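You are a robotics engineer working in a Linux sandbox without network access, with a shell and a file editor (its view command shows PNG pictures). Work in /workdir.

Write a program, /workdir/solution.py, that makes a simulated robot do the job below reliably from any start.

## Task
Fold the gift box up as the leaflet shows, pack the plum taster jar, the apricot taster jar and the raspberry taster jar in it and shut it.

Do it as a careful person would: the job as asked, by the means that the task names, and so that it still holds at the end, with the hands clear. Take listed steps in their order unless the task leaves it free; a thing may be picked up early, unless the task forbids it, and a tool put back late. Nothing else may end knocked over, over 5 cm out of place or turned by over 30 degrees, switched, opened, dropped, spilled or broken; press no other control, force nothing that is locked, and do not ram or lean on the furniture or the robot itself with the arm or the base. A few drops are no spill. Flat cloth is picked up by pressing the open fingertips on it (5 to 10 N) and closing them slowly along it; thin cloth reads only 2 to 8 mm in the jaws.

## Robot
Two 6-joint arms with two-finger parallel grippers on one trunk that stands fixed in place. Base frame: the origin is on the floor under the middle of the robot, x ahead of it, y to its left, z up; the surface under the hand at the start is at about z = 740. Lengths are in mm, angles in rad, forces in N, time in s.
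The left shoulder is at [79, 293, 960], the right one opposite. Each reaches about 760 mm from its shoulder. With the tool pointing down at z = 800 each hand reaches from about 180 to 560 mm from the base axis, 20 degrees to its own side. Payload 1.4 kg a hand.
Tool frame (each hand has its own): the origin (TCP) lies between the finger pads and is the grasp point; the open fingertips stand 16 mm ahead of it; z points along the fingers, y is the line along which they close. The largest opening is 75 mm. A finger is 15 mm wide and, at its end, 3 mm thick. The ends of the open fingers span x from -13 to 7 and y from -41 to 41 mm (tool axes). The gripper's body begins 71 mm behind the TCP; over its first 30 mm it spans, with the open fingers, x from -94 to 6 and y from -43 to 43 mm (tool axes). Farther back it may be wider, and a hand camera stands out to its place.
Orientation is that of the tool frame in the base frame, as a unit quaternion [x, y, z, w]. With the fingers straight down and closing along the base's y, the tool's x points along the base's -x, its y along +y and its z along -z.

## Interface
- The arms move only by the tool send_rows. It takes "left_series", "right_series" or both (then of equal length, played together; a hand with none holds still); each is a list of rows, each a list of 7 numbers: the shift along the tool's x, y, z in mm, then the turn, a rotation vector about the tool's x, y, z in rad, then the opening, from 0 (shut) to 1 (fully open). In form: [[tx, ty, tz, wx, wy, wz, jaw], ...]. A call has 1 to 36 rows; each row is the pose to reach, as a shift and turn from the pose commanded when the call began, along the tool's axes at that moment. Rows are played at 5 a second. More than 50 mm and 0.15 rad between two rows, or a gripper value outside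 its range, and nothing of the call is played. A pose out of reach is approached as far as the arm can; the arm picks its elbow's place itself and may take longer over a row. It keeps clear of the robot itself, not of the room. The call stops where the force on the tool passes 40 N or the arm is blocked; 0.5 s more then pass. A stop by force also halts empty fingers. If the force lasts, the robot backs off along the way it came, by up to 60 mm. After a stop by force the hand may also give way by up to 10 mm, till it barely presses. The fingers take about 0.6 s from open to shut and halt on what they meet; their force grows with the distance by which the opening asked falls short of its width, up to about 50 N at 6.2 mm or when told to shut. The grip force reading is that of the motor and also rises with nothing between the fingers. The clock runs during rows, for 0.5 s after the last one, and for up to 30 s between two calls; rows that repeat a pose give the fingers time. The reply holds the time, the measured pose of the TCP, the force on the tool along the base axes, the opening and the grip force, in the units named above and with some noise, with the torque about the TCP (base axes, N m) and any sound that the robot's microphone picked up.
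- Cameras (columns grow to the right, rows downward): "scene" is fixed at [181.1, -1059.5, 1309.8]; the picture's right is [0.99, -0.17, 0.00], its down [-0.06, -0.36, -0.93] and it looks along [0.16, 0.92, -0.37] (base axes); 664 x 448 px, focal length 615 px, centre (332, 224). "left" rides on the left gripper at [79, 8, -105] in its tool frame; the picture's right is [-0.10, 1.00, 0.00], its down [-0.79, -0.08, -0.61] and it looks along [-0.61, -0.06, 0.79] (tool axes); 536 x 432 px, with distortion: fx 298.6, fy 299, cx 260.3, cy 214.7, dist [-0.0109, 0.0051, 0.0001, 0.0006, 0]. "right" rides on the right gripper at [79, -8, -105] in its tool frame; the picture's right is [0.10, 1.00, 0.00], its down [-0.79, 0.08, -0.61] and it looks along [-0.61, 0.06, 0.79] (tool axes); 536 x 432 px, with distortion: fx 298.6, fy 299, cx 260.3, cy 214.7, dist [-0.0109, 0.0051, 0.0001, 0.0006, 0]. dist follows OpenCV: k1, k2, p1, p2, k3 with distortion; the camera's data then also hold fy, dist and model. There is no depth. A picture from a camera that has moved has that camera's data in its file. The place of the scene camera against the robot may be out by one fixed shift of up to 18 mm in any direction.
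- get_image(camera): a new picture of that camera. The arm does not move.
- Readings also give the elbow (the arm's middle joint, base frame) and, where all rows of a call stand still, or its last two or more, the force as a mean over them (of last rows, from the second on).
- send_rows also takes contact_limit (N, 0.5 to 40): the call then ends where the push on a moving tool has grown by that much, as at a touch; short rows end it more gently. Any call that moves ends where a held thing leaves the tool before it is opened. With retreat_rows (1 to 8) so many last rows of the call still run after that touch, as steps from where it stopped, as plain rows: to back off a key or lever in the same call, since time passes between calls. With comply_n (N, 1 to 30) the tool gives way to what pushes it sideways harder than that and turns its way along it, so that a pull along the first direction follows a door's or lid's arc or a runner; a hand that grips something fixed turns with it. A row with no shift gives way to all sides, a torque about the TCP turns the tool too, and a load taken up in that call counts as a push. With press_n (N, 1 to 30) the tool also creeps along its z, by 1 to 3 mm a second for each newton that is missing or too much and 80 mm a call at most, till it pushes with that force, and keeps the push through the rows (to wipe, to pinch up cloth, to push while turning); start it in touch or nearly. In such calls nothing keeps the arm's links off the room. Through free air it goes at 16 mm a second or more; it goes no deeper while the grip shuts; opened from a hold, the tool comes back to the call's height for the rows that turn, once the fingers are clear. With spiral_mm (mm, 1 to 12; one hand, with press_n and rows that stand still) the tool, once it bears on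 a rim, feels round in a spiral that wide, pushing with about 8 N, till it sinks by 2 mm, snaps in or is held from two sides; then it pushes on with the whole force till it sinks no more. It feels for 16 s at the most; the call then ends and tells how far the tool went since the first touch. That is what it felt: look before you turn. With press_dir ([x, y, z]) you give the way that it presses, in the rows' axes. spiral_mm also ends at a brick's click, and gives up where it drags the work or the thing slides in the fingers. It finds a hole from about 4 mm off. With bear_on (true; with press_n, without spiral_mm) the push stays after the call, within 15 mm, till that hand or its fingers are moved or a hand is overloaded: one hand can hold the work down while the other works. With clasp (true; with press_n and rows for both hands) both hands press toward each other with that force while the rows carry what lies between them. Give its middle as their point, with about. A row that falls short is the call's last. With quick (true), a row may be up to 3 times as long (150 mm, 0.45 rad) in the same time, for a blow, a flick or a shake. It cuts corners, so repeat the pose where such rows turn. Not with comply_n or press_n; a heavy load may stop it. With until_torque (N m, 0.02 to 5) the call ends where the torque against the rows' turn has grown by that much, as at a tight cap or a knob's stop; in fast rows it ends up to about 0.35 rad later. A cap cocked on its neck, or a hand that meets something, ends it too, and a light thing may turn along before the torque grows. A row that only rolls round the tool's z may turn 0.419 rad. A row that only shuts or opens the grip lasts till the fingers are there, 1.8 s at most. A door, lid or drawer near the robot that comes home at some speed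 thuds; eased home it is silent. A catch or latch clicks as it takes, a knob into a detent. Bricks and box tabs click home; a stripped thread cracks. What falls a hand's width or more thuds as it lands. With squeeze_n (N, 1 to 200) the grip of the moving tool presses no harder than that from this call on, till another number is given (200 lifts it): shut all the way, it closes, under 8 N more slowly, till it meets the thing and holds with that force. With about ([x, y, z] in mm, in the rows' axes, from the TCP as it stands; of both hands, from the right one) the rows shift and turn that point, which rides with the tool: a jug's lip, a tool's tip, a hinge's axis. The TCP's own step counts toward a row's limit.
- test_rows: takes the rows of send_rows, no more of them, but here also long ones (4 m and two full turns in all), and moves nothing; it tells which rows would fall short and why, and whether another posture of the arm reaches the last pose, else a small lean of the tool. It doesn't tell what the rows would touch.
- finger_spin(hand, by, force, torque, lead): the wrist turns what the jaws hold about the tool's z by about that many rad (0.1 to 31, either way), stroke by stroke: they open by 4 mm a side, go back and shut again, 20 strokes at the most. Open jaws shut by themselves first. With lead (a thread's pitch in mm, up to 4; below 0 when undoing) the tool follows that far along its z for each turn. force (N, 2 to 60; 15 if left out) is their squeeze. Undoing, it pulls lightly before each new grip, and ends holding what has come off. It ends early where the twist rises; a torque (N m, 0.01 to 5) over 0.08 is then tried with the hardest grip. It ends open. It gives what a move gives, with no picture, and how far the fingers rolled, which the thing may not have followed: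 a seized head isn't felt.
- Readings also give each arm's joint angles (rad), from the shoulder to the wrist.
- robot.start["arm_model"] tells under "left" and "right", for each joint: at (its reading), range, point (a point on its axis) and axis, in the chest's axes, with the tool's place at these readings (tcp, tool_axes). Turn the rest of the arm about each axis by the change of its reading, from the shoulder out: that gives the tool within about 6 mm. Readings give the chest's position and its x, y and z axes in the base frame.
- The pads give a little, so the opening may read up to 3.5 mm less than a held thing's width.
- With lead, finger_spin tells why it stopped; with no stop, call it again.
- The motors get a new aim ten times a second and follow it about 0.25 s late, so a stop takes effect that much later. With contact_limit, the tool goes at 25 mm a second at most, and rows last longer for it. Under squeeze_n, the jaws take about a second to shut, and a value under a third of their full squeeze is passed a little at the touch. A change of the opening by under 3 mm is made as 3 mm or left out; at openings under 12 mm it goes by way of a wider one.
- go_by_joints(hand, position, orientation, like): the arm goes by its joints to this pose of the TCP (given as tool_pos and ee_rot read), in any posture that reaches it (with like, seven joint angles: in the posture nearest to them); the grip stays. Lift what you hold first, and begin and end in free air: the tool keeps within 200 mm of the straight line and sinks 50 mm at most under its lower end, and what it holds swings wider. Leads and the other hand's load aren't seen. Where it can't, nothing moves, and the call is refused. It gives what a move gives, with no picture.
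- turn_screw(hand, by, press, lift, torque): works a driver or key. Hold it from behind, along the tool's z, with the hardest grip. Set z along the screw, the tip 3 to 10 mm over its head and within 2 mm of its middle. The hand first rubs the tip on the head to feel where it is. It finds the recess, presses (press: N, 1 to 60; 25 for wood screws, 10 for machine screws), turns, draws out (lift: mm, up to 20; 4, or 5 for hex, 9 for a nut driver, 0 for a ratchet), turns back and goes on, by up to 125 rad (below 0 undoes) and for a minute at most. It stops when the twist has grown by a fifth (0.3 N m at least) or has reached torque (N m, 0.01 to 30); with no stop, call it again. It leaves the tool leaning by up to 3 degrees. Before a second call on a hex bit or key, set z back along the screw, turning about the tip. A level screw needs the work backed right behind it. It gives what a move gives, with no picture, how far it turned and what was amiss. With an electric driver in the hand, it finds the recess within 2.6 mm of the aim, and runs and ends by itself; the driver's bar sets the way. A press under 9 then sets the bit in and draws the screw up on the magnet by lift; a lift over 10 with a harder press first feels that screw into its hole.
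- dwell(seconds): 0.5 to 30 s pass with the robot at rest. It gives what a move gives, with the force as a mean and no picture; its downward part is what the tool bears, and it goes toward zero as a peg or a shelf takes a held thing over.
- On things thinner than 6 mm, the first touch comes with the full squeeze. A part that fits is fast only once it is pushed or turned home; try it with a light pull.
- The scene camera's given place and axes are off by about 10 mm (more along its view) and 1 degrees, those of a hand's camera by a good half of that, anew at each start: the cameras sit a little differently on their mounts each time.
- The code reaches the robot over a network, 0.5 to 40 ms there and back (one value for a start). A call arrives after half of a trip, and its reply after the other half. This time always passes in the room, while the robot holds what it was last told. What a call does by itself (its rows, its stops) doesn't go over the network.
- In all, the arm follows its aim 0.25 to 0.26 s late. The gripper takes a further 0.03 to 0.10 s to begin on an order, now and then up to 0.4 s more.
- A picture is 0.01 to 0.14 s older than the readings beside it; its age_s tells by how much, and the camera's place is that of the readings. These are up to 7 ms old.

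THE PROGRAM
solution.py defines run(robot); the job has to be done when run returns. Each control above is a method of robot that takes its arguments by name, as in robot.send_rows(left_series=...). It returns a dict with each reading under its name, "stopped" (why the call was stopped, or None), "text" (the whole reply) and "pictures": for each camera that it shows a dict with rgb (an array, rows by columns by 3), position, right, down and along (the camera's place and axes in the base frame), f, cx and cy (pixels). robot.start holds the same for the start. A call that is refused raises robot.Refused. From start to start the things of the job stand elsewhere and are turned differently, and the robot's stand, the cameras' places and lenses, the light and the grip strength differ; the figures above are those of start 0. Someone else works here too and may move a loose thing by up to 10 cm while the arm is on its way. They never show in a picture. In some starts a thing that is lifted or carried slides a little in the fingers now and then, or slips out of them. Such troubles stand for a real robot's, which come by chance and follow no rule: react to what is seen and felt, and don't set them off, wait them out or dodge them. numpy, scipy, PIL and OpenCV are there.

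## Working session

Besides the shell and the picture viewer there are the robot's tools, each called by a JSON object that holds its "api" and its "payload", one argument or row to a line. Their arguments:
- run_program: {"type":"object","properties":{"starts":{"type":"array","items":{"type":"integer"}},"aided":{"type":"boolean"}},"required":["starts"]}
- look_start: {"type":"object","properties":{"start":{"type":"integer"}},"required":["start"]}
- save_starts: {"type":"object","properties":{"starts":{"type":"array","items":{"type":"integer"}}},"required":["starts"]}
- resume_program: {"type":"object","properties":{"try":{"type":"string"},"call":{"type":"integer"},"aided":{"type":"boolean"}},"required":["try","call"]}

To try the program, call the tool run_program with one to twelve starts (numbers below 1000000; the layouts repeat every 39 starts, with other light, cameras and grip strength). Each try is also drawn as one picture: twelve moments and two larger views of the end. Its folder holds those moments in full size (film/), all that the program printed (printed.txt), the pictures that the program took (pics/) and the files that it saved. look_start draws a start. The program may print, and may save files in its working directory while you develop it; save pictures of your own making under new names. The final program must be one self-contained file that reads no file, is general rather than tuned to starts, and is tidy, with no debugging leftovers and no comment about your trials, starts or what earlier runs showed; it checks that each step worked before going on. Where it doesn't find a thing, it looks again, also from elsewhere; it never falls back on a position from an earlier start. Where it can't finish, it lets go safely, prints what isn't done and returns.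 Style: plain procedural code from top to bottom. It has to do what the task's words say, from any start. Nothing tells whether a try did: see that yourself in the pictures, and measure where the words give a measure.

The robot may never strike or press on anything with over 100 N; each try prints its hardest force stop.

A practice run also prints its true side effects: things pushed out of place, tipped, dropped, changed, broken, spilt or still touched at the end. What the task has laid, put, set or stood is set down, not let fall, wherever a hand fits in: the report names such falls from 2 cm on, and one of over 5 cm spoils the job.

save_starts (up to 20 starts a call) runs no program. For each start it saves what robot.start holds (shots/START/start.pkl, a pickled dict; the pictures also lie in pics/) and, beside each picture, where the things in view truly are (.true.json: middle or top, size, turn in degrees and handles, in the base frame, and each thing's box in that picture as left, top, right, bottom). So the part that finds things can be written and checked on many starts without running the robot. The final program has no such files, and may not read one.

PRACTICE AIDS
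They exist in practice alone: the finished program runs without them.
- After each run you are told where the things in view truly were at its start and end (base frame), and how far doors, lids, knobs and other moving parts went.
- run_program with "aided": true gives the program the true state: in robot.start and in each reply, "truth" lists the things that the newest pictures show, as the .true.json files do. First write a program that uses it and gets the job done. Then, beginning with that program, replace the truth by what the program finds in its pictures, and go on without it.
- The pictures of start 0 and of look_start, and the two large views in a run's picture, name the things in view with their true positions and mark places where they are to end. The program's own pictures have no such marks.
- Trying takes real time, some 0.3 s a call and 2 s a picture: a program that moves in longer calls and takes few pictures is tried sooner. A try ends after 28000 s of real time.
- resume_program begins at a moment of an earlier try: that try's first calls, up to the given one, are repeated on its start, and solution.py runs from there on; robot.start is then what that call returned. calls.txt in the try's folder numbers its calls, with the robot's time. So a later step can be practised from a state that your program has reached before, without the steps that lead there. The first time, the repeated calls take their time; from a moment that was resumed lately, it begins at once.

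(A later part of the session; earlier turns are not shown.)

```bash
cd /workdir; cat src/c_see.py
```

```text
# ---------------------------------------------------------------- seeing

def lens(picture):
    return dict(C=V(*picture['position']), R=V(picture['right'], picture['down'], picture['along']).T,
                f=V(picture['f'], picture.get('fy', picture['f'])), c=V(picture['cx'], picture['cy']),
                d=V(*picture.get('dist', np.zeros(5))))


def project(cam, P):
    q = (P - cam['C']) @ cam['R']
    x, y = q[..., 0] / np.maximum(q[..., 2], 5), q[..., 1] / np.maximum(q[..., 2], 5)
    k1, k2, p1, p2, k3 = cam['d']
    r = np.minimum(x * x + y * y, 3)
    g = 1 + r * (k1 + r * (k2 + r * k3))
    u = np.stack([x * g + 2 * p1 * x * y + p2 * (r + 2 * x * x), y * g + p1 * (r + 2 * y * y) + 2 * p2 * x * y], -1)
    return np.clip(u * cam['f'] + cam['c'], -4000, 4000)


def sample(image, u, outside=0):
    w = u.reshape(-1, u.shape[-2], 2).astype(np.float32)
    out = cv2.remap(image, w[..., 0], w[..., 1], cv2.INTER_LINEAR, borderMode=cv2.BORDER_CONSTANT, borderValue=outside)
    return out.reshape(u.shape[:-1] + image.shape[2:])


def normals(cam, P, T):
    u = project(cam, P)
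    t = unit(project(cam, P + T) - u)
    return u, np.stack([t[:, 1], -t[:, 0]], 1)


def find_steps(level, inside, outside, u, n, reach):
    """Along each normal, the offset at which a run of `inside` pixels turns into one of `outside` pixels."""
    s = np.arange(-reach - 4, reach + 4.1, .5)
    L, A, B = (sample(image, u[:, None] + n[:, None] * s[:, None]) for image in (level, inside, outside))
    k, rows = np.arange(8, len(s) - 8), np.arange(len(u))
    fits = (A[:, k - 4] + A[:, k - 6] + A[:, k - 8]) * (B[:, k + 4] + B[:, k + 6] + B[:, k + 8]) > 4.5
    score = fits * np.maximum(L[:, k - 2] - L[:, k + 2], 0) * (1 - .4 * np.abs(s[k]) / reach)
    near = k[score.argmax(1)][:, None] + np.arange(-4, 5)
    w = np.maximum(L[rows[:, None], near - 1] - L[rows[:, None], near + 1], 0) ** 2 + 1e-9
    return (w * s[near]).sum(1) / w.sum(1), score.max(1) > 0


def solve(residual, x, prior, cov, free, scale):
    """A robust Gauss-Newton step on the free values of x; gives x, its covariance and the residuals."""
    r0 = residual(x)
    J = np.zeros((len(r0), len(x)))
    for i in free:
        J[:, i] = (residual(x + 1e-5 * (np.arange(len(x)) == i)) - r0) / 1e-5
    root = np.linalg.cholesky(cov)
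    A, r, r0 = J @ root, r0, r0 + J @ (prior - x)
    for _ in range(4):
        w = 1 / (scale ** 2 + r * r)
        inverse = np.linalg.inv(A.T @ (A * w[:, None]) + np.eye(len(x)))
        u = -inverse @ (A.T @ (w * r0))
        r = r0 + A @ u
    return prior + root @ u, root @ inverse @ root.T, r


def finger_outline(gap):
    g, P, T = gap / 2, [], []
    back = V((2, g + 27.5, -50), (2, g + 19.1, -30), (2, g + 10, -9.5), (2, g + 7.7, 2), (2, g + 5.6, 13))
    end = V((3.3, g + 3.4, 16.6), (3.3, g + 1, 16.6))
    pad = V((1, g, 13.6), (-6.2, g, 12.7), (-16.7, g, .9), (-21.4, g, -5.3), (-31.7, g, -20.5))
    for line, step in ((back, 3), (end, .4), (pad, 2.5)):
        p, t = along(line, step)
        P += [p, p * [1, -1, 1]]
        T += [-t, t * [1, -1, 1]]
    return np.vstack(P), np.vstack(T)


def fit_mount(picture, p, R, gap):
    """A hand camera's place in the tool frame: as given, and as the outline of the open fingers shows it."""
    cam = lens(picture)
    cam.update(C=(cam['C'] - p) @ R, R=R.T @ cam['R'])

    def moved(v):
        return dict(cam, C=cam['C'] + v[:3], R=turn(v[3:]) @ cam['R'])

    light = cv2.GaussianBlur(picture['rgb'].max(2).astype(np.float32), (0, 0), .8)
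    P, T = finger_outline(gap)
    n = normals(cam, P, T)[1][::3]
    shifts = np.stack(np.meshgrid(*[np.arange(-21, 22, 1.5)] * 3), -1).reshape(-1, 1, 3)
    u = project(cam, P[::3] - shifts)
    contrast = sample(np.log(light + 5), u + 4 * n, 0) - sample(np.log(light + 5), u - 4 * n, 9)
    v = np.r_[shifts[np.clip(contrast, -.3, .6).mean(1).argmax(), 0], 0, 0, 0]
    u, n = normals(moved(v), P, T)
    limit = np.sqrt(np.median(sample(light, u[None] + 5 * n)) * np.median(sample(light, u[None] - 5 * n)))
    dark = (light < limit).astype(np.float32)
    for reach in (6, 3, 2):
        u, n = normals(moved(v), P, T)
        s, good = find_steps(-light, dark, 1 - dark, u, n, reach)
        seen = u + n * s[:, None]
        v = solve(lambda w: ((project(moved(w), P) - seen) * n).sum(1)[good], v, np.zeros(6),
                  np.diag([900] * 3 + [4e-5] * 3), range(6), reach / 2)[0]
    return cam, moved(v)


def colours(rgb):
    """Which pixels are card and which table, judged against the table's green in this picture."""
    image = cv2.GaussianBlur(rgb.astype(np.float32), (0, 0), 1.) + 3
    a, b = np.log(image[..., 0] / image[..., 1]), np.log(image[..., 2] / image[..., 1])
    lit = image[..., 1] > 28
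    green, brown = lit & (a - .35 * b < .045) & (a + b < -.15), lit & (a - .35 * b > .25)
    if green.mean() > .03:
        a0, b0 = np.median(a[green]), np.median(b[green])
    elif brown.any():
        a0, b0 = np.median(a[brown]) - .36, np.median(b[brown]) + .19
    else:
        a0, b0 = -.12, -.24
    a, b = a - a0, b - b0
    table = lit & (a < .12) & (a > -.15) & (np.abs(b) < .14) & (a + b < .17)
    card = lit & (a > .24) & (a < .62) & (b < -.08) & (b > -.5)
    return dict(level=image[..., 0] - image[..., 1] * np.exp(a0 + .18), card=card.astype(np.float32),
                table=table.astype(np.float32), jam=cv2.blur(np.float32(a + np.maximum(b, 0) > .42), (5, 5)))


def snap(camera):
    """A new picture, with its colours and what is needed to place its camera."""
    return view_of(camera, S['robot'].get_image(camera=camera)['pictures'][camera])


def view_of(camera, picture):
    view = dict(colours(picture['rgb']), camera=camera, rgb=picture['rgb'], lens=lens(picture))
    if camera in HANDS:
        given, fitted = S['mount'][camera]
        R = view['lens']['R'] @ given['R'].T
        view.update(q=joints_for(camera, view['lens']['C'] - R @ given['C'], R), lens=fitted)
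    return view


def camera_of(view, x):
    """The view's camera in the base frame, as the values x have it."""
    cam, e = view['lens'], x[ERRORS[view['camera']]]
    if view['camera'] == 'scene':
        return dict(cam, C=cam['C'] + e[:3], R=turn(e[3:]) @ cam['R'])
    p, R = true_pose(view['camera'], view['q'], x)
    M = R @ turn(e[12:15])
    return dict(cam, C=p + R @ TIP + M @ (cam['C'] - TIP), R=M @ cam['R'])


def camera_on_box(view, x):
    cam, axes = camera_of(view, x), rz(x[2])
    return dict(cam, C=(cam['C'] - V(x[0], x[1], TABLE)) @ axes, R=axes.T @ cam['R'])


def card_mask(cam, frames, shape):
    """Where the box covers a picture of twice the size."""
    mask = np.zeros((shape[0] * 2, shape[1] * 2), np.uint8)
    for name, (R, t) in frames.items():
        a, b = (np.round(project(cam, (OUTLINES[name] + z * UP) @ R.T + t) * 8 + 2).astype(np.int32) for z in (0, 3))
        for polygon in [a, b] + [np.array([a[i], a[i + 1], b[i + 1], b[i]]) for i in range(len(a) - 1)]:
            cv2.fillPoly(mask, [polygon], 1, shift=2)
    return mask


def silhouette(cam, angles, shape):
    """The rims' points on the box's silhouette: place on the blank, pixel, outward normal and panel."""
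    frames = folded(angles)
    mask, out = card_mask(cam, frames, shape), []
    for i, (name, (R, t)) in enumerate(frames.items()):
        P, T = RIMS[name]
        u, n = normals(cam, P @ R.T + t, T @ R.T)
        n *= np.sign(((project(cam, (P + np.cross(T, UP)) @ R.T + t) - u) * n).sum(1))[:, None]
        top = project(cam, (P + 3 * UP) @ R.T + t)
        upper = ((top - u) * n).sum(1) > 0
        P, u = P + np.outer(upper, 3 * UP), np.where(upper[:, None], top, u)
        covered = sample(mask, np.array([u + 2 * n, u + 4 * n]) * 2 + .5, 1).any(0)
        ahead = (P @ R.T + t - cam['C']) @ cam['R'][:, 2] > 25
        out.append(np.c_[P, u, n, np.full(len(P), i)][ahead & ~covered])
    out = np.vstack(out)
    return out[:, :3], out[:, 3:5], out[:, 5:7], out[:, 7].astype(int)


def rim_errors(view, x, P, owner, seen, n):
    R, t = (np.array(part)[owner] for part in zip(*folded(x[FOLDS]).values()))
    return ((project(camera_on_box(view, x), np.einsum('nij,nj->ni', R, P) + t) - seen) * n).sum(1)


def fit_box(views, x, reaches):
    """Moves the belief, beginning at x, till the box's silhouette lies on the card's edges; counts the points that do."""
    free = np.concatenate([BOX, FOLDS] + [ERRORS[view['camera']] for view in views])
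    for view in views:
        if view['camera'] in HANDS:
            loosen(ERRORS[view['camera']][15:], PLAY, 0)
    for reach in reaches:
        edges = []
        for view in views:
            P, u, n, owner = silhouette(camera_on_box(view, x), x[FOLDS], view['card'].shape)
            if len(P):
                s, good = find_steps(view['level'], view['card'], view['table'], u, n, reach)
                edges.append((view, P[good], owner[good], (u + n * s[:, None])[good], n[good]))
        if sum(len(edge[1]) for edge in edges) < 15:
            return 0
        x, cov, r = solve(lambda y: np.concatenate([rim_errors(view, y, *edge) for view, *edge in edges]),
                          x, S['x'], S['cov'], free, max(reach / 3, 1.5))
    S['x'], S['cov'] = x, cov
    return int((np.abs(r) < 1.5).sum())


def evidence(view):
    """At half size, what each pixel costs if the box covers it: table speaks against it, card over the table for it."""
    cam = camera_of(view, S['x'])
    v, u = np.mgrid[:view['card'].shape[0]:2, :view['card'].shape[1]:2]
    rays = np.dstack([(np.dstack([u, v]) - cam['c']) / cam['f'], np.ones(u.shape)]) @ cam['R'].T
    hit = cam['C'] + rays * ((TABLE - cam['C'][2]) / np.minimum(rays[..., 2:], -1e-3))
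    over_table = (hit[..., 0] > S['near']) & (hit[..., 0] < S['far']) & (np.abs(hit[..., 1]) < 750)
    return cam, 1.5 * view['table'][::2, ::2] - view['card'][::2, ::2] * over_table


def misfit(proofs, x):
    panels = [(OUTLINES[name] + 1.5 * UP) @ R.T + t for name, (R, t) in folded(x[FOLDS]).items()]
    corners, ends = np.vstack(panels) @ rz(x[2]).T + V(x[0], x[1], TABLE), np.cumsum([len(panel) for panel in panels])
    cost = 0
    for cam, price in proofs:
        mask = np.zeros(price.shape, np.uint8)
        for polygon in np.split(np.round(project(cam, corners) * 2).astype(np.int32), ends[:-1]):
            cv2.fillPoly(mask, [polygon], 1, shift=2)
        cost += price[mask > 0].sum()
    return cost


def match_pose(proofs, x, step):
    """Shifts and turns the box in ever smaller steps to where it covers card and no table."""
    best = misfit(proofs, x)
    while step > 1.5:
        trials = [x + sign * size * (np.arange(len(x)) == i) for i, size in enumerate((step, step, step / 2.5)) for sign in (-1, 1)]
        costs = [misfit(proofs, trial) for trial in trials]
        if min(costs) < best:
            x, best = trials[np.argmin(costs)], min(costs)
        else:
            step /= 2
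    return x


def match_fold(proofs, x, name):
    """Tries all angles of a crease; where the pictures do not tell, it stays near the believed one."""
    changes = np.arange(-120, 121, 4)
    changes = changes[(fold(name) + changes > -25) & (fold(name) + changes < 135)]
    trials = [np.where(np.arange(len(x)) == FOLD[name], fold(name) + change, x) for change in changes]
    return trials[np.argmin([misfit(proofs, trial) for trial in trials] + 6 * np.sqrt(np.abs(changes)))]


def calibrate_by(view):
    """Learns from one view of the flat blank, whose camera may still be far off."""
    return fit_box([view], match_pose([evidence(view)], S['x'], 16), (20, 12, 6, 3, 2))


def find_blank(views):
    proofs = [evidence(view) for view in views]
    starts = [np.r_[V(400, 0) - (rz(yaw) @ HUB)[:2], yaw, S['x'][3:]] for yaw in range(0, 360, 30)]
    best = min((match_pose(proofs, x, 48) for x in starts), key=lambda x: misfit(proofs, x))
    loosen(BOX, V(25, 25, 5), best[BOX])
    return sum(calibrate_by(view) for view in views)


def find_box(views, expected):
    """Finds the box's pose and all its angles; `expected` has the angles that the last step should have left."""
    for name, angle in expected.items():
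        S['x'][FOLD[name]] = angle
    proofs, x = [evidence(view) for view in views], S['x']
    for step in (24, 4):
        x = match_pose(proofs, x, step)
        for name in expected:
            x = match_fold(proofs, x, name)
    loosen(BOX, V(6, 6, 3), x[BOX])
    for name, i in FOLD.items():
        loosen(i, 7 if name in expected else 3 if abs(x[i]) > 4 and name not in S['latched'] else .7, S['latched'].get(name, x[i]))
    return fit_box(views, S['x'], (10, 6, 3, 2))


def grid(centre, half, step):
    x, y = np.mgrid[-half[0]:half[0] + 1:step, -half[1]:half[1] + 1:step]
    return np.dstack([x + centre[0], y + centre[1], np.full(x.shape, TABLE)])


ROOM = grid((500, 0), (400, 700), 5)


def cell(points):
    index = np.round((points[..., :2] - ROOM[0, 0, :2]) / 5).astype(int)
    return np.clip(index[..., 0], 0, ROOM.shape[0] - 1), np.clip(index[..., 1], 0, ROOM.shape[1] - 1)


def map_table(views, blank=True):
    """Finds the table's near edge and how far each place of it lies from what stands at its back."""
    free = np.uint8(sum(sample(view['table'], project(camera_of(view, S['x']), ROOM)) for view in views) > .5)
    free = cv2.morphologyEx(free, cv2.MORPH_OPEN, np.ones((3, 3)))
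    S['near'], S['far'] = ROOM[np.argmax(free.mean(1) > .12), 0, 0], 700
    if blank:
        for outline in OUTLINES.values():
            cv2.fillPoly(free, [np.int32(cell(V(*[on_box(*point) for point in outline]))).T[:, ::-1].copy()], 1)
        free = cv2.morphologyEx(free, cv2.MORPH_CLOSE, np.ones((15, 15)))
        S['free'], blocked = free, (free == 0) & (ROOM[..., 0] > 480) & (np.abs(ROOM[..., 1]) < 300)
        blocked[-1] = True
        S['room'], S['far'] = 5 * cv2.distanceTransform(np.uint8(~blocked), cv2.DIST_L2, 5), ROOM[blocked][:, 0].min()


def jar_scores(views, places, floor=0):
    """How well a jar fits at each place of a grid: neither table nor box where it would stand, and these all round it."""
    step = places[1, 0, 0] - places[0, 0, 0]
    r = np.linalg.norm(grid((0, 0), (30, 30), step)[..., :2], axis=2)
    disc, ring, score = np.float32(r < 21 - step / 2), np.float32((r > 22 + step / 2) & (r <= 30)), 0
    for view in views:
        box = card_mask(camera_on_box(view, S['x']), folded(S['x'][FOLDS]), view['card'].shape)[::2, ::2]
        ground = np.maximum(view['table'], view['card'] * cv2.dilate(box, np.ones((7, 7))))
        cuts = [project(camera_of(view, S['x']), places + (floor + z) * UP) for z in (2, 19, 36)]
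        thing, jam, bare, around = (cv2.filter2D(sum(sample(image, u) for u in cuts) / 3, -1, shape / shape.sum()) for image, shape
                                    in ((1 - ground, disc), (view['jam'] * (1 - ground), disc), (ground, disc), (ground, ring)))
        score = score + thing * around * np.minimum(3 * jam, 1) - bare / 2
    return score


def find_jars(rounds):
    """The places where jars seem to stand on the table in any of these rounds of views, the surest first."""
    possible = (np.abs(in_box(ROOM)) > V(120, 76, 1)).any(2) & (ROOM[..., 0] > S['near'] + 10) & (S['room'] > 15)
    score, jars = np.max([jar_scores(views, ROOM) for views in rounds], axis=0) * possible, []
    while score.max() > .3 and len(jars) < 3:
        jars.append(ROOM.reshape(-1, 3)[score.argmax()])
        score[np.linalg.norm(ROOM - jars[-1], axis=2) < 60] = 0
    return jars


def find_jar_near(view, place):
    for half, step in ((150, 4), (40, 1)):
        places = grid(place, (half, half), step)
        score = jar_scores([view], places) - np.linalg.norm(places - place, axis=2) / 600
        place = places.reshape(-1, 3)[score.argmax()]
    return place if score.max() > .35 else None


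def viewpoint(hand, number):
    """Poses from which a hand's camera sees the box; the other hand can be at its own of the same number."""
    ahead, out, z, yaw, lean = ((-72, 180, 215, -66, 13), (-120, 150, 190, -35, 10), (0, 190, 190, -90, 8))[number % 3]
    centre = V(np.clip(S['x'][0], 370, 430), np.clip(S['x'][1], -60, 60), TABLE)
    return to(centre + V(ahead, out * SIDE[hand], z), rz(yaw * SIDE[hand]) @ tool(0, lean), 75, ZERO, TIP, v=45)


def pictures_from(waypoints):
    move({hand: [waypoints[hand], to()] for hand in HANDS})
    return [snap(camera) for camera in ('scene', *HANDS)]


def go_to_rest():
    """After a stop the commanded poses are known only roughly; going by the joints sets them anew."""
    move({hand: [rest(hand)] for hand in HANDS})
    for hand in HANDS if S['adrift'] else ():
        swing(hand, rest(hand)['P'], DOWN)
    S['adrift'] = False


def survey(expected={}):
    """Looks at the box with all three cameras, from other places if it does not show well."""
    for number in range(3):
        hits = find_box(pictures_from({hand: viewpoint(hand, number) for hand in HANDS}), expected)
        if hits > 100:
            break
    go_to_rest()
    return hits > 100


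def attempt(action, *args, expect={}):
    """Does one thing to the box, withdraws if a move of it is stopped, and looks at what has come of it."""
    try:
        action(*args)
    except Halted:
        withdraw()
    return survey(expect() if callable(expect) else expect)


def pictures_of_table(number):
    pitch, yaw, out = ((25, 0, 330), (-4, 0, 330), (12, 25, 320), (8, -20, 300))[number]
    return pictures_from({hand: to(V(290 + pitch, out * SIDE[hand], 940 + pitch), rz(yaw * SIDE[hand]) @ tool(0, pitch), 75, ZERO, TIP, v=45)
                          for hand in HANDS})


def jars_on_table(count):
    rounds = []
    for number in range(4):
        rounds.append(pictures_of_table(number))
        jars = find_jars(rounds)
        if len(jars) >= count:
            break
    return jars[:count]


def find_everything():
    """Finds the blank and the free table, and learns the cameras' and the arms' errors on the way."""
    views = [view_of(camera, S['robot'].start['pictures'][camera]) for camera in ('scene', *HANDS)]
    for hand in HANDS:
        swing(hand, rest(hand)['P'], DOWN)
    for number in range(3):
        views += pictures_of_table(number)
        map_table(views, False)
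        if find_blank(views[-6:]) > 300:
            views += pictures_from({hand: viewpoint(hand, 0) for hand in HANDS})
            found = find_box(views[-3:], {}) > 100
            map_table(views)
            return found
    return False


def calibrate():
    """Each hand looks at the flat blank in several postures, which tells the errors of its joints."""
    for hand in HANDS:
        s, hub = SIDE[hand], on_box(*HUB)
        for offset, R in [(V(-20, s * 90, 170), tool(0, 10, 0)), (V(20, s * 30, 110), tool(-s * 90, 15, -s * 25)),
                          (V(-40, s * 130, 100), tool(s * 15, 0, s * 15)), (V(30, s * 20, 70), tool(-s * 30, 30, 0))]:
            move({hand: [to(hub + offset, R, v=45), to()]})
            calibrate_by(snap(hand))
        move({hand: [to(hub + V(0, s * 100, 190), tool(0, 20), v=45), rest(hand)]})
```

```bash
cd /workdir; cat src/d_prep.py src/d_fold.py
```

```text
# ---------------------------------------------------------------- the jars

GRIP_HEIGHT = 35


def bearing(hand, place):
    d = place[:2] - shoulder(hand)[:2]
    return np.degrees(np.arctan2(d[1], d[0]))


def distance(hand, place):
    return np.linalg.norm(place[..., :2] - shoulder(hand)[:2], axis=-1)


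def hand_for(jar):
    return 'left' if jar[1] > -30 else 'right'


def pick(hand, jar, pitch):
    """Looks at the jar from close by and grips it; gives its place, or None if it is not in the jaws."""
    for _ in range(3):
        R = rz(bearing(hand, jar)) @ tool(0, pitch)
        move({hand: [to(jar + GRIP_HEIGHT * UP - 80 * R[:, 2], R, 75, ZERO, ZERO, v=45), to()]})
        jar, before = find_jar_near(snap(hand), jar), jar; st(f'jar {jar} {before}')
        if jar is None or hand_for(jar) != hand and distance(hand, jar) > 520:
            break
        if norm(jar - before) < 20:
            P = jar + GRIP_HEIGHT * UP
            if move({hand: [to(P - 45 * R[:, 2]), to(P - 12 * R[:, 2], v=15), to(P, v=6), to()]}):
                move({hand: [to(gap=0, n=2), to(n=3)]}, squeeze_n=30); st('picked', hand)
                if holding(hand):
                    return jar
            break
    back_off(hand)
    return None


def holding(hand):
    return 33 < opening(hand) < 50


def back_off(hand):
    open_jaws(hand, 75)
    move({hand: [to(at(hand) + 80 * UP, F=ZERO), rest(hand)]})


def carry(hand, jar, way):
    """Carries the jar along the way; where that is stopped, it puts the jar back. Tells whether it has arrived."""
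    R = S['aim'][hand]['R']
    arrived = move({hand: way}, carrying=True) and holding(hand); st('carried', hand)
    if not arrived and holding(hand):
        move({hand: [to(at(hand) * LEVEL + 850 * UP), to(jar + 110 * UP, R), *set_down(jar + GRIP_HEIGHT * UP)]}, carrying=True)
    move({hand: [to(F=ZERO)]})
    return arrived


def set_down(P):
    return [to(P + 8 * UP, v=12), to(P - 2 * UP, v=4), to(F=-2 * UP), to()]


def parked(jar):
    return abs(jar[1]) > 395 and jar[0] > 320 and 330 < distance(hand_for(jar), jar) < 520


def gap_to_way(place, a, b):
    u = np.clip(((place - a) * (b - a)).sum(-1) / (((b - a) ** 2).sum(-1) + 1), 0, 1)
    return np.linalg.norm(place - a - (b - a) * u[..., None], axis=-1)


def park(jar, others):
    """Carries a jar, low over the table, to the nearest free place beside the room that the folding needs."""
    hand = hand_for(jar)
    reach, pitch = distance(hand, ROOM), np.interp(distance(hand, jar), (230, 300, 465, 610), (-6, 10, 10, 42))
    good = (cv2.erode(S['free'], np.ones((17, 17))) > 0) & (np.abs(ROOM[..., 1] * SIDE[hand] - 490) <= 70) & (ROOM[..., 0] >= 340)
    good &= (reach > 350) & (reach < min(495, 455 + 4 * pitch))
    cost = np.linalg.norm(ROOM - jar, axis=2) + 1e4 * ~good
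    for other in others:
        cost += 1e4 * (np.linalg.norm(ROOM - other, axis=2) < 110) + 100 * (gap_to_way(other, jar, ROOM) < 90)
    goal = ROOM.reshape(-1, 3)[cost.argmin()]
    jar = pick(hand, jar, pitch) if cost.min() < 1e4 else None
    if jar is not None:
        lift = GRIP_HEIGHT + (50 if any(gap_to_way(other, jar, goal) < 90 for other in others) else 16)
        carry(hand, jar, [to(jar + lift * UP, F=UP, v=12), to(goal + lift * UP, rz(bearing(hand, goal)) @ tool(0, pitch), v=30),
                          *set_down(goal + GRIP_HEIGHT * UP)])
        back_off(hand)


def clear_the_room():
    for _ in range(8):
        jars = sorted(jars_on_table(3), key=lambda jar: (parked(jar), distance(hand_for(jar), jar)))
        if len(jars) < 3 or parked(jars[0]):
            break
        go_to_rest()
        park(jars[0], jars[1:])
    go_to_rest()
    return len(jars) == 3 and parked(jars[0])


# ---------------------------------------------------------------- placing the flat blank

PRESS_POINTS = V(*[(x, y, 3) for x in (-115, -70, 0, 70, 115) for y in (-80, -30, 30, 80)],
                 *[(x, 0, 3) for x in (-190, -150, 150, 190)], *[(x, y, 3) for x in (-60, 0, 60) for y in (130, 180, 235)])


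def placed(pose, points):
    return V(pose[0], pose[1], TABLE) + points @ rz(pose[2]).T


def between(a, b, shift, spin):
    """The pose on the way from a to b, with these shares of the hub's shift and of the turn about the hub."""
    yaw = a[2] + spin * wrap(b[2] - a[2])
    return V(*((1 - shift) * placed(a, HUB) + shift * placed(b, HUB) - rz(yaw) @ HUB)[:2], yaw)


def off_by(goal):
    return max(norm(S['x'][:2] - goal[:2]), 3.5 * abs(wrap(S['x'][2] - goal[2])))


def room_round(pose):
    return S['room'][cell(placed(pose, np.vstack([RIMS[name][0] for name in PANELS])))].min()


def plan_drag(goal):
    """The longest part of the way that two fingers can make without the blank meeting anything, and their points."""
    start = S['x'][BOX]
    ends = [between(start, goal - V(short, 0, 0), shift, spin)
            for short in (0, 30) for shift in (0, .3, .6, 1) for spin in (0, .25, .5, .75, 1)]
    for end in sorted(ends, key=lambda end: norm(placed(goal, HUB) - placed(end, HUB)) + 3.5 * abs(wrap(goal[2] - end[2]))):
        way = [between(start, end, u, u) for u in np.linspace(0, 1, 7)]
        P = V(*[placed(pose, PRESS_POINTS) for pose in way])
        alone = {hand: np.min([545 - distance(hand, P), P[..., 0] - max(275, S['near'] + 20), P[..., 1] * SIDE[hand] + 60], axis=(0, 1))
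                 for hand in HANDS}
        apart = P[:, :, None] - P[:, None]
        score = np.minimum(np.minimum(apart[..., 1] / 2 - 65, np.linalg.norm(apart, axis=3) - 170).min(0),
                           np.minimum(alone['left'][:, None], alone['right']))
        if off_by(end) > 8 and score.max() > 0 and min(map(room_round, way)) >= min(room_round(start), 10):
            return end, PRESS_POINTS[list(np.unravel_index(score.argmax(), score.shape))]
    return None, None


def drag(end, points, force=9):
    start = S['x'][BOX]
    count = int(np.linalg.norm(placed(end, points) - placed(start, points), axis=1).max() / 10) + 2
    way = V(*[placed(between(start, end, u, u), points) for u in np.linspace(0, 1, count + 1)])
    down, across, up = {}, {}, {}
    for hand, path in zip(HANDS, way.transpose(1, 0, 2)):
        pitches = np.interp(path[:, 0], (280, 340), (0, 10)) + np.clip((distance(hand, path) - 440) / 4, 0, 25)
        axes = [rx(-8 * SIDE[hand]) @ rz(bearing(hand, P) / 2) @ tool(0, pitch) for P, pitch in zip(path, pitches)]
        down[hand] = [to(path[0] + 70 * UP, axes[0], 0, ZERO, TIP, v=45), *touch_down(path[0], force)]
        across[hand] = [to(b - 3 * UP, R, F=force * (.42 * (b - a) / max(norm(b - a), 3) - UP), v=45)
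                        for a, b, R in zip(path, path[1:], axes[1:])] + [to(n=2)]
        up[hand] = [to(F=ZERO, n=2), to(path[-1] + 70 * UP), rest(hand)]
    if move(down) and move(across):
        for _ in range(3):
            st('dragged', 'left'); st('dragged', 'right')
            lagging = [hand for hand in HANDS if (S['aim'][hand]['P'] - at(hand)) @ unit(S['aim'][hand]['F'] * LEVEL) > 5]
            if not lagging:
                break
            move({hand: [to(F=S['aim'][hand]['F'] + np.clip(.6 * missing_force(hand), -2, 2), n=3), to()] for hand in lagging})
    move(up)
    S['x'][BOX] = end


def working_pose():
    """In front of the robot with the lid to one side, so that the hands can work on both long walls."""
    best = max(390, S['near'] + 80)
    return min((V(x, -55 * s, 90 - 90 * s) for s in (1, -1) for x in np.arange(best, 355, -5)),
               key=lambda pose: abs(wrap(pose[2] - S['x'][2])) + best - pose[0] + 30 * max(0, 16 - room_round(pose)))


def place_blank():
    goal = working_pose(); st(f'goal {goal}')
    for tolerance in (14, 14, 14, 18, 22, 26, 30, 30):
        if off_by(goal) < tolerance and S['x'][0] > 353:
            break
        end, points = plan_drag(goal); st(f'drag {end} {points is not None and points[:, :2].ravel()}')
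        if end is None:
            break
        attempt(drag, end, points)
    return off_by(goal) < 35


# ---------------------------------------------------------------- folding
# The work frame is the box's own, turned by quarter turns to lie nearest to the base frame. Its flaps then point
# to the left and right, and each is worked by the hand of its side. `out` counts toward that hand's side.

def work_axes():
    return rz((S['x'][2] + 45) % 90 - 45)


def spot(hand, ahead, out, z):
    return on_box(0, 0, 0) + work_axes() @ V(ahead, out * SIDE[hand], z)


def push(hand, ahead, out, up):
    return work_axes() @ V(ahead, out * SIDE[hand], up)


def leaning(hand, pitch, inward, yaw=0):
    """The fingers point ahead by `pitch` and toward the other hand's side by `inward`."""
    return work_axes() @ tool(yaw * SIDE[hand], pitch, -inward * SIDE[hand])


def outer_tip(hand, gap):
    return TIP + V(0, SIDE[hand] * gap / 2, 0)


def inner_tip(hand, gap):
    return TIP - V(0, SIDE[hand] * gap / 2, 0)


def touch_down(P, force):
    return [to(P + 15 * UP), to(P - 3 * UP, v=4.5), to(), to(F=-force * UP)]


def hold(hand, ahead, out, R, force=14, z=3):
    P = spot(hand, ahead, out, z)
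    go(hand, to(P + 80 * UP, R, 0, ZERO, TIP, v=45), *touch_down(P, force))


def arc(hand, ahead, crease, angle, radius, moment=0, z=1.5):
    """The waypoint on the underside of a flap that stands at this angle, pushing with the crease's moment."""
    s, c = sincos(angle)
    return dict(P=spot(hand, ahead, crease + radius * c + 1.5 * s, z + radius * s - 1.5 * c),
                F=push(hand, 0, -s, c) * moment / radius)


def face(name, x, y, z, angle, force=0):
    """The waypoint at a point of a panel folded to this angle, pushing on its outer face."""
    angles = S['x'][FOLDS]
    angles[CREASES.index(name)] = angle
    R, t = folded(angles)[name]
    return dict(P=on_box(*(R @ V(x, y, z) + t)), F=box_axes() @ R[:, 2] * force)


def prise(hand, ahead, pin_at, edge, pitch, roll):
    """Bends a flat flap up a little: one finger pins the card by its crease, the other grips its edge and rolls."""
    grip = edge - pin_at
    wide = min(75, grip + 11)
    go(hand, to(spot(hand, ahead, pin_at, 80), leaning(hand, pitch, 4), wide, ZERO, inner_tip(hand, wide), v=45),
       to(spot(hand, ahead, pin_at, 28)), to())
    if fit_box([snap(hand)], S['x'], (8, 4, 2)) < 30:
        return back_off(hand)
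    pin = spot(hand, ahead, pin_at, 3)
    go(hand, *touch_down(pin, 10), to(pin - 3 * UP, gap=grip - 3, t=inner_tip(hand, grip), n=3), to(n=2), squeeze_n=20); st('shut', hand)
    held = opening(hand)
    go(hand, to(gap=held - 4, F=push(hand, 0, -2, -18)), to(n=2), to(R=leaning(hand, pitch, -6), gap=held - 7, n=5),
       to(R=leaning(hand, pitch, -roll), gap=held - 11, n=(roll - 6) / 4), squeeze_n=15); st('rolled', hand)
    S['aim'][hand]['gap'] = min(75, opening(hand) + 12)
    go(hand, to(F=ZERO), to(pin + 35 * UP), to(spot(hand, ahead, edge + 20, 90), t=TIP, v=35), rest(hand), squeeze_n=200)


def edge_height(name):
    R, t = folded(S['x'][FOLDS])[name]
    return (OUTLINES[name] @ R.T + t)[:, 2].max()


def wedge(hand, ahead, edge):
    return [to(spot(hand, ahead, edge + 30, 70), leaning(hand, 5, 45), 40, ZERO, outer_tip(hand, 40), v=45),
            to(spot(hand, ahead, edge + 14, 14)),
            to(spot(hand, ahead, edge + 10, 1.5), v=5), to(spot(hand, ahead, edge - 8, 1.5), v=5)]


def press_crease(hand, ahead, radius, pitch):
    """Presses an over-folded wall down from above, which sets its crease, and lets it rise again."""
    go(hand, to(arc(hand, ahead, 54, 143, radius)['P'], leaning(hand, pitch, 16), F=push(hand, 0, -1, -9)),
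       to(arc(hand, ahead, 54, 152, radius)['P'], F=push(hand, 0, -3, -24)), to(n=6)); st('pressed', hand)
    go(hand, to(**arc(hand, ahead, 54, 143, radius, 200)),
       *[to(**arc(hand, ahead, 54, a, radius), R=leaning(hand, pitch, 30)) for a in (130, 115, 100, 88)])


def hold_base(hand, force):
    hold(hand, 20, 35, leaning(hand, 1, 50), force)


def leave_base(hand):
    go(hand, to(F=ZERO), to(spot(hand, 20, 50, 14)), to(spot(hand, 20, 200, 70), v=35), rest(hand))


def lift_lid(hand):
    """Swings lid and back wall up together, so that a finger fits behind the wall when they have sprung back."""
    hold_base(OTHER[hand], 12); st('hold', OTHER[hand])
    go(hand, *wedge(hand, -10, 263)); st('under', hand)
    go(hand, *[to(**arc(hand, -10, 54, a, r, 190), v=30) for a, r in (
        (2, 201), (5, 200), (10, 199), (16, 198), (24, 196), (32, 194), (40, 191), (50, 188), (60, 185), (70, 185),
        (80, 185), (90, 185), (100, 185), (108, 185))]); st('108', hand)
    go(hand, to(F=ZERO), *[to(**arc(hand, -10, 54, a, r), v=40) for a, r in ((95, 187), (80, 190), (65, 195), (60, 225), (58, 260))],
       to(spot(hand, -10, 290, 200), v=40), rest(hand))
    leave_base(OTHER[hand])


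def fold_back_wall(hand):
    hold_base(OTHER[hand], 14); st('hold', OTHER[hand])
    go(hand, to(spot(hand, -10, 270, 100), leaning(hand, 5, 65), 0, ZERO, TIP, v=40), to(spot(hand, -10, 125, 35), v=30),
       *[to(**arc(hand, -10, 54, a, 50, 200 * min(1, (a - 40) / 50)), R=leaning(hand, 5, 65 - (a - 50) * .35))
         for a in range(50, 141, 10)], to(F=push(hand, 0, -1, -6))); st('140', hand)
    leave_base(OTHER[hand]); st('alone', hand)
    press_crease(hand, -10, 49, 10)
    go(hand, to(spot(hand, -10, 110, 55), leaning(hand, 5, 50)), to(spot(hand, -10, 220, 90), v=35), rest(hand))


def over_lid(hand):
    """Waypoints from the hand's rest, over the standing lid, to above the base."""
    return [to(V(330, 250 * SIDE[hand], 1000), tool(0, 20), v=45), to(spot(hand, 10, -5, 240), leaning(hand, 33, 4), v=45),
            to(spot(hand, 15, -15, 170), leaning(hand, 24, 3), v=45), to(spot(hand, 5, -13, 90), leaning(hand, 16, -4), v=45),
            to(spot(hand, 5, 6, 40), leaning(hand, 7, -3))]


def fold_front_wall(hand):
    other = OTHER[hand]
    go(other, to(gap=0), *over_lid(other), to(R=leaning(other, 2, -1)),
       *touch_down(spot(other, 5, 7, 3), 23)); st('hold', other)

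    def sweep(a, r, moment):
        gap = max(20, 40 - a / 4)
        return to(**arc(hand, -26, 54, a, r, moment), R=leaning(hand, min(25, 5 + a / 5), min(58, 45 + a / 8), min(25, a / 4)),
                  gap=gap, t=outer_tip(hand, gap))

    go(hand, *wedge(hand, -26, 108)); st('under', hand)
    go(hand, *[sweep(a, max(43, 48 - a / 6), 195) for a in (8, 16, 24, 32, *range(40, 151, 10))], to(F=push(hand, 0, -1, -7))); st('140', hand)
    go(other, to(F=ZERO), *over_lid(other)[::-1], rest(other)); st('alone', hand)
    press_crease(hand, -26, 46, 8)
    go(hand, to(spot(hand, -26, 68, 75)), to(spot(hand, -26, 130, 100), v=35), rest(hand))


def lid_hand():
    return 'left' if abs(wrap(S['x'][2])) < 90 else 'right'


def raise_long_walls():
    back, front = lid_hand(), OTHER[lid_hand()]
    calibrate()
    survey()
    for _ in range(18):
        if min(fold('front'), fold('back')) > 78:
            break
        if edge_height('front') < 8.5:
            attempt(prise, front, 22, 46, 108.7, 12, 32, expect={'front': 11})
        elif edge_height('tuck') < 8 and fold('back') < 28:
            attempt(prise, back, -10, 205.7, 264, 15, 32, expect={'tuck': 12})
        elif fold('back') < 28:
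            attempt(lift_lid, back, expect={'back': 43, 'lid': 2, 'tuck': 15})
        elif fold('back') <= 78:
            attempt(fold_back_wall, back, expect={'back': 83, 'lid': 2, 'tuck': 15, 'left back ear': -10, 'right back ear': -10})
        else:
            attempt(fold_front_wall, front, expect={'front': 85, 'left front ear': -10, 'right front ear': -10})
    return min(fold('front'), fold('back')) > 70
```

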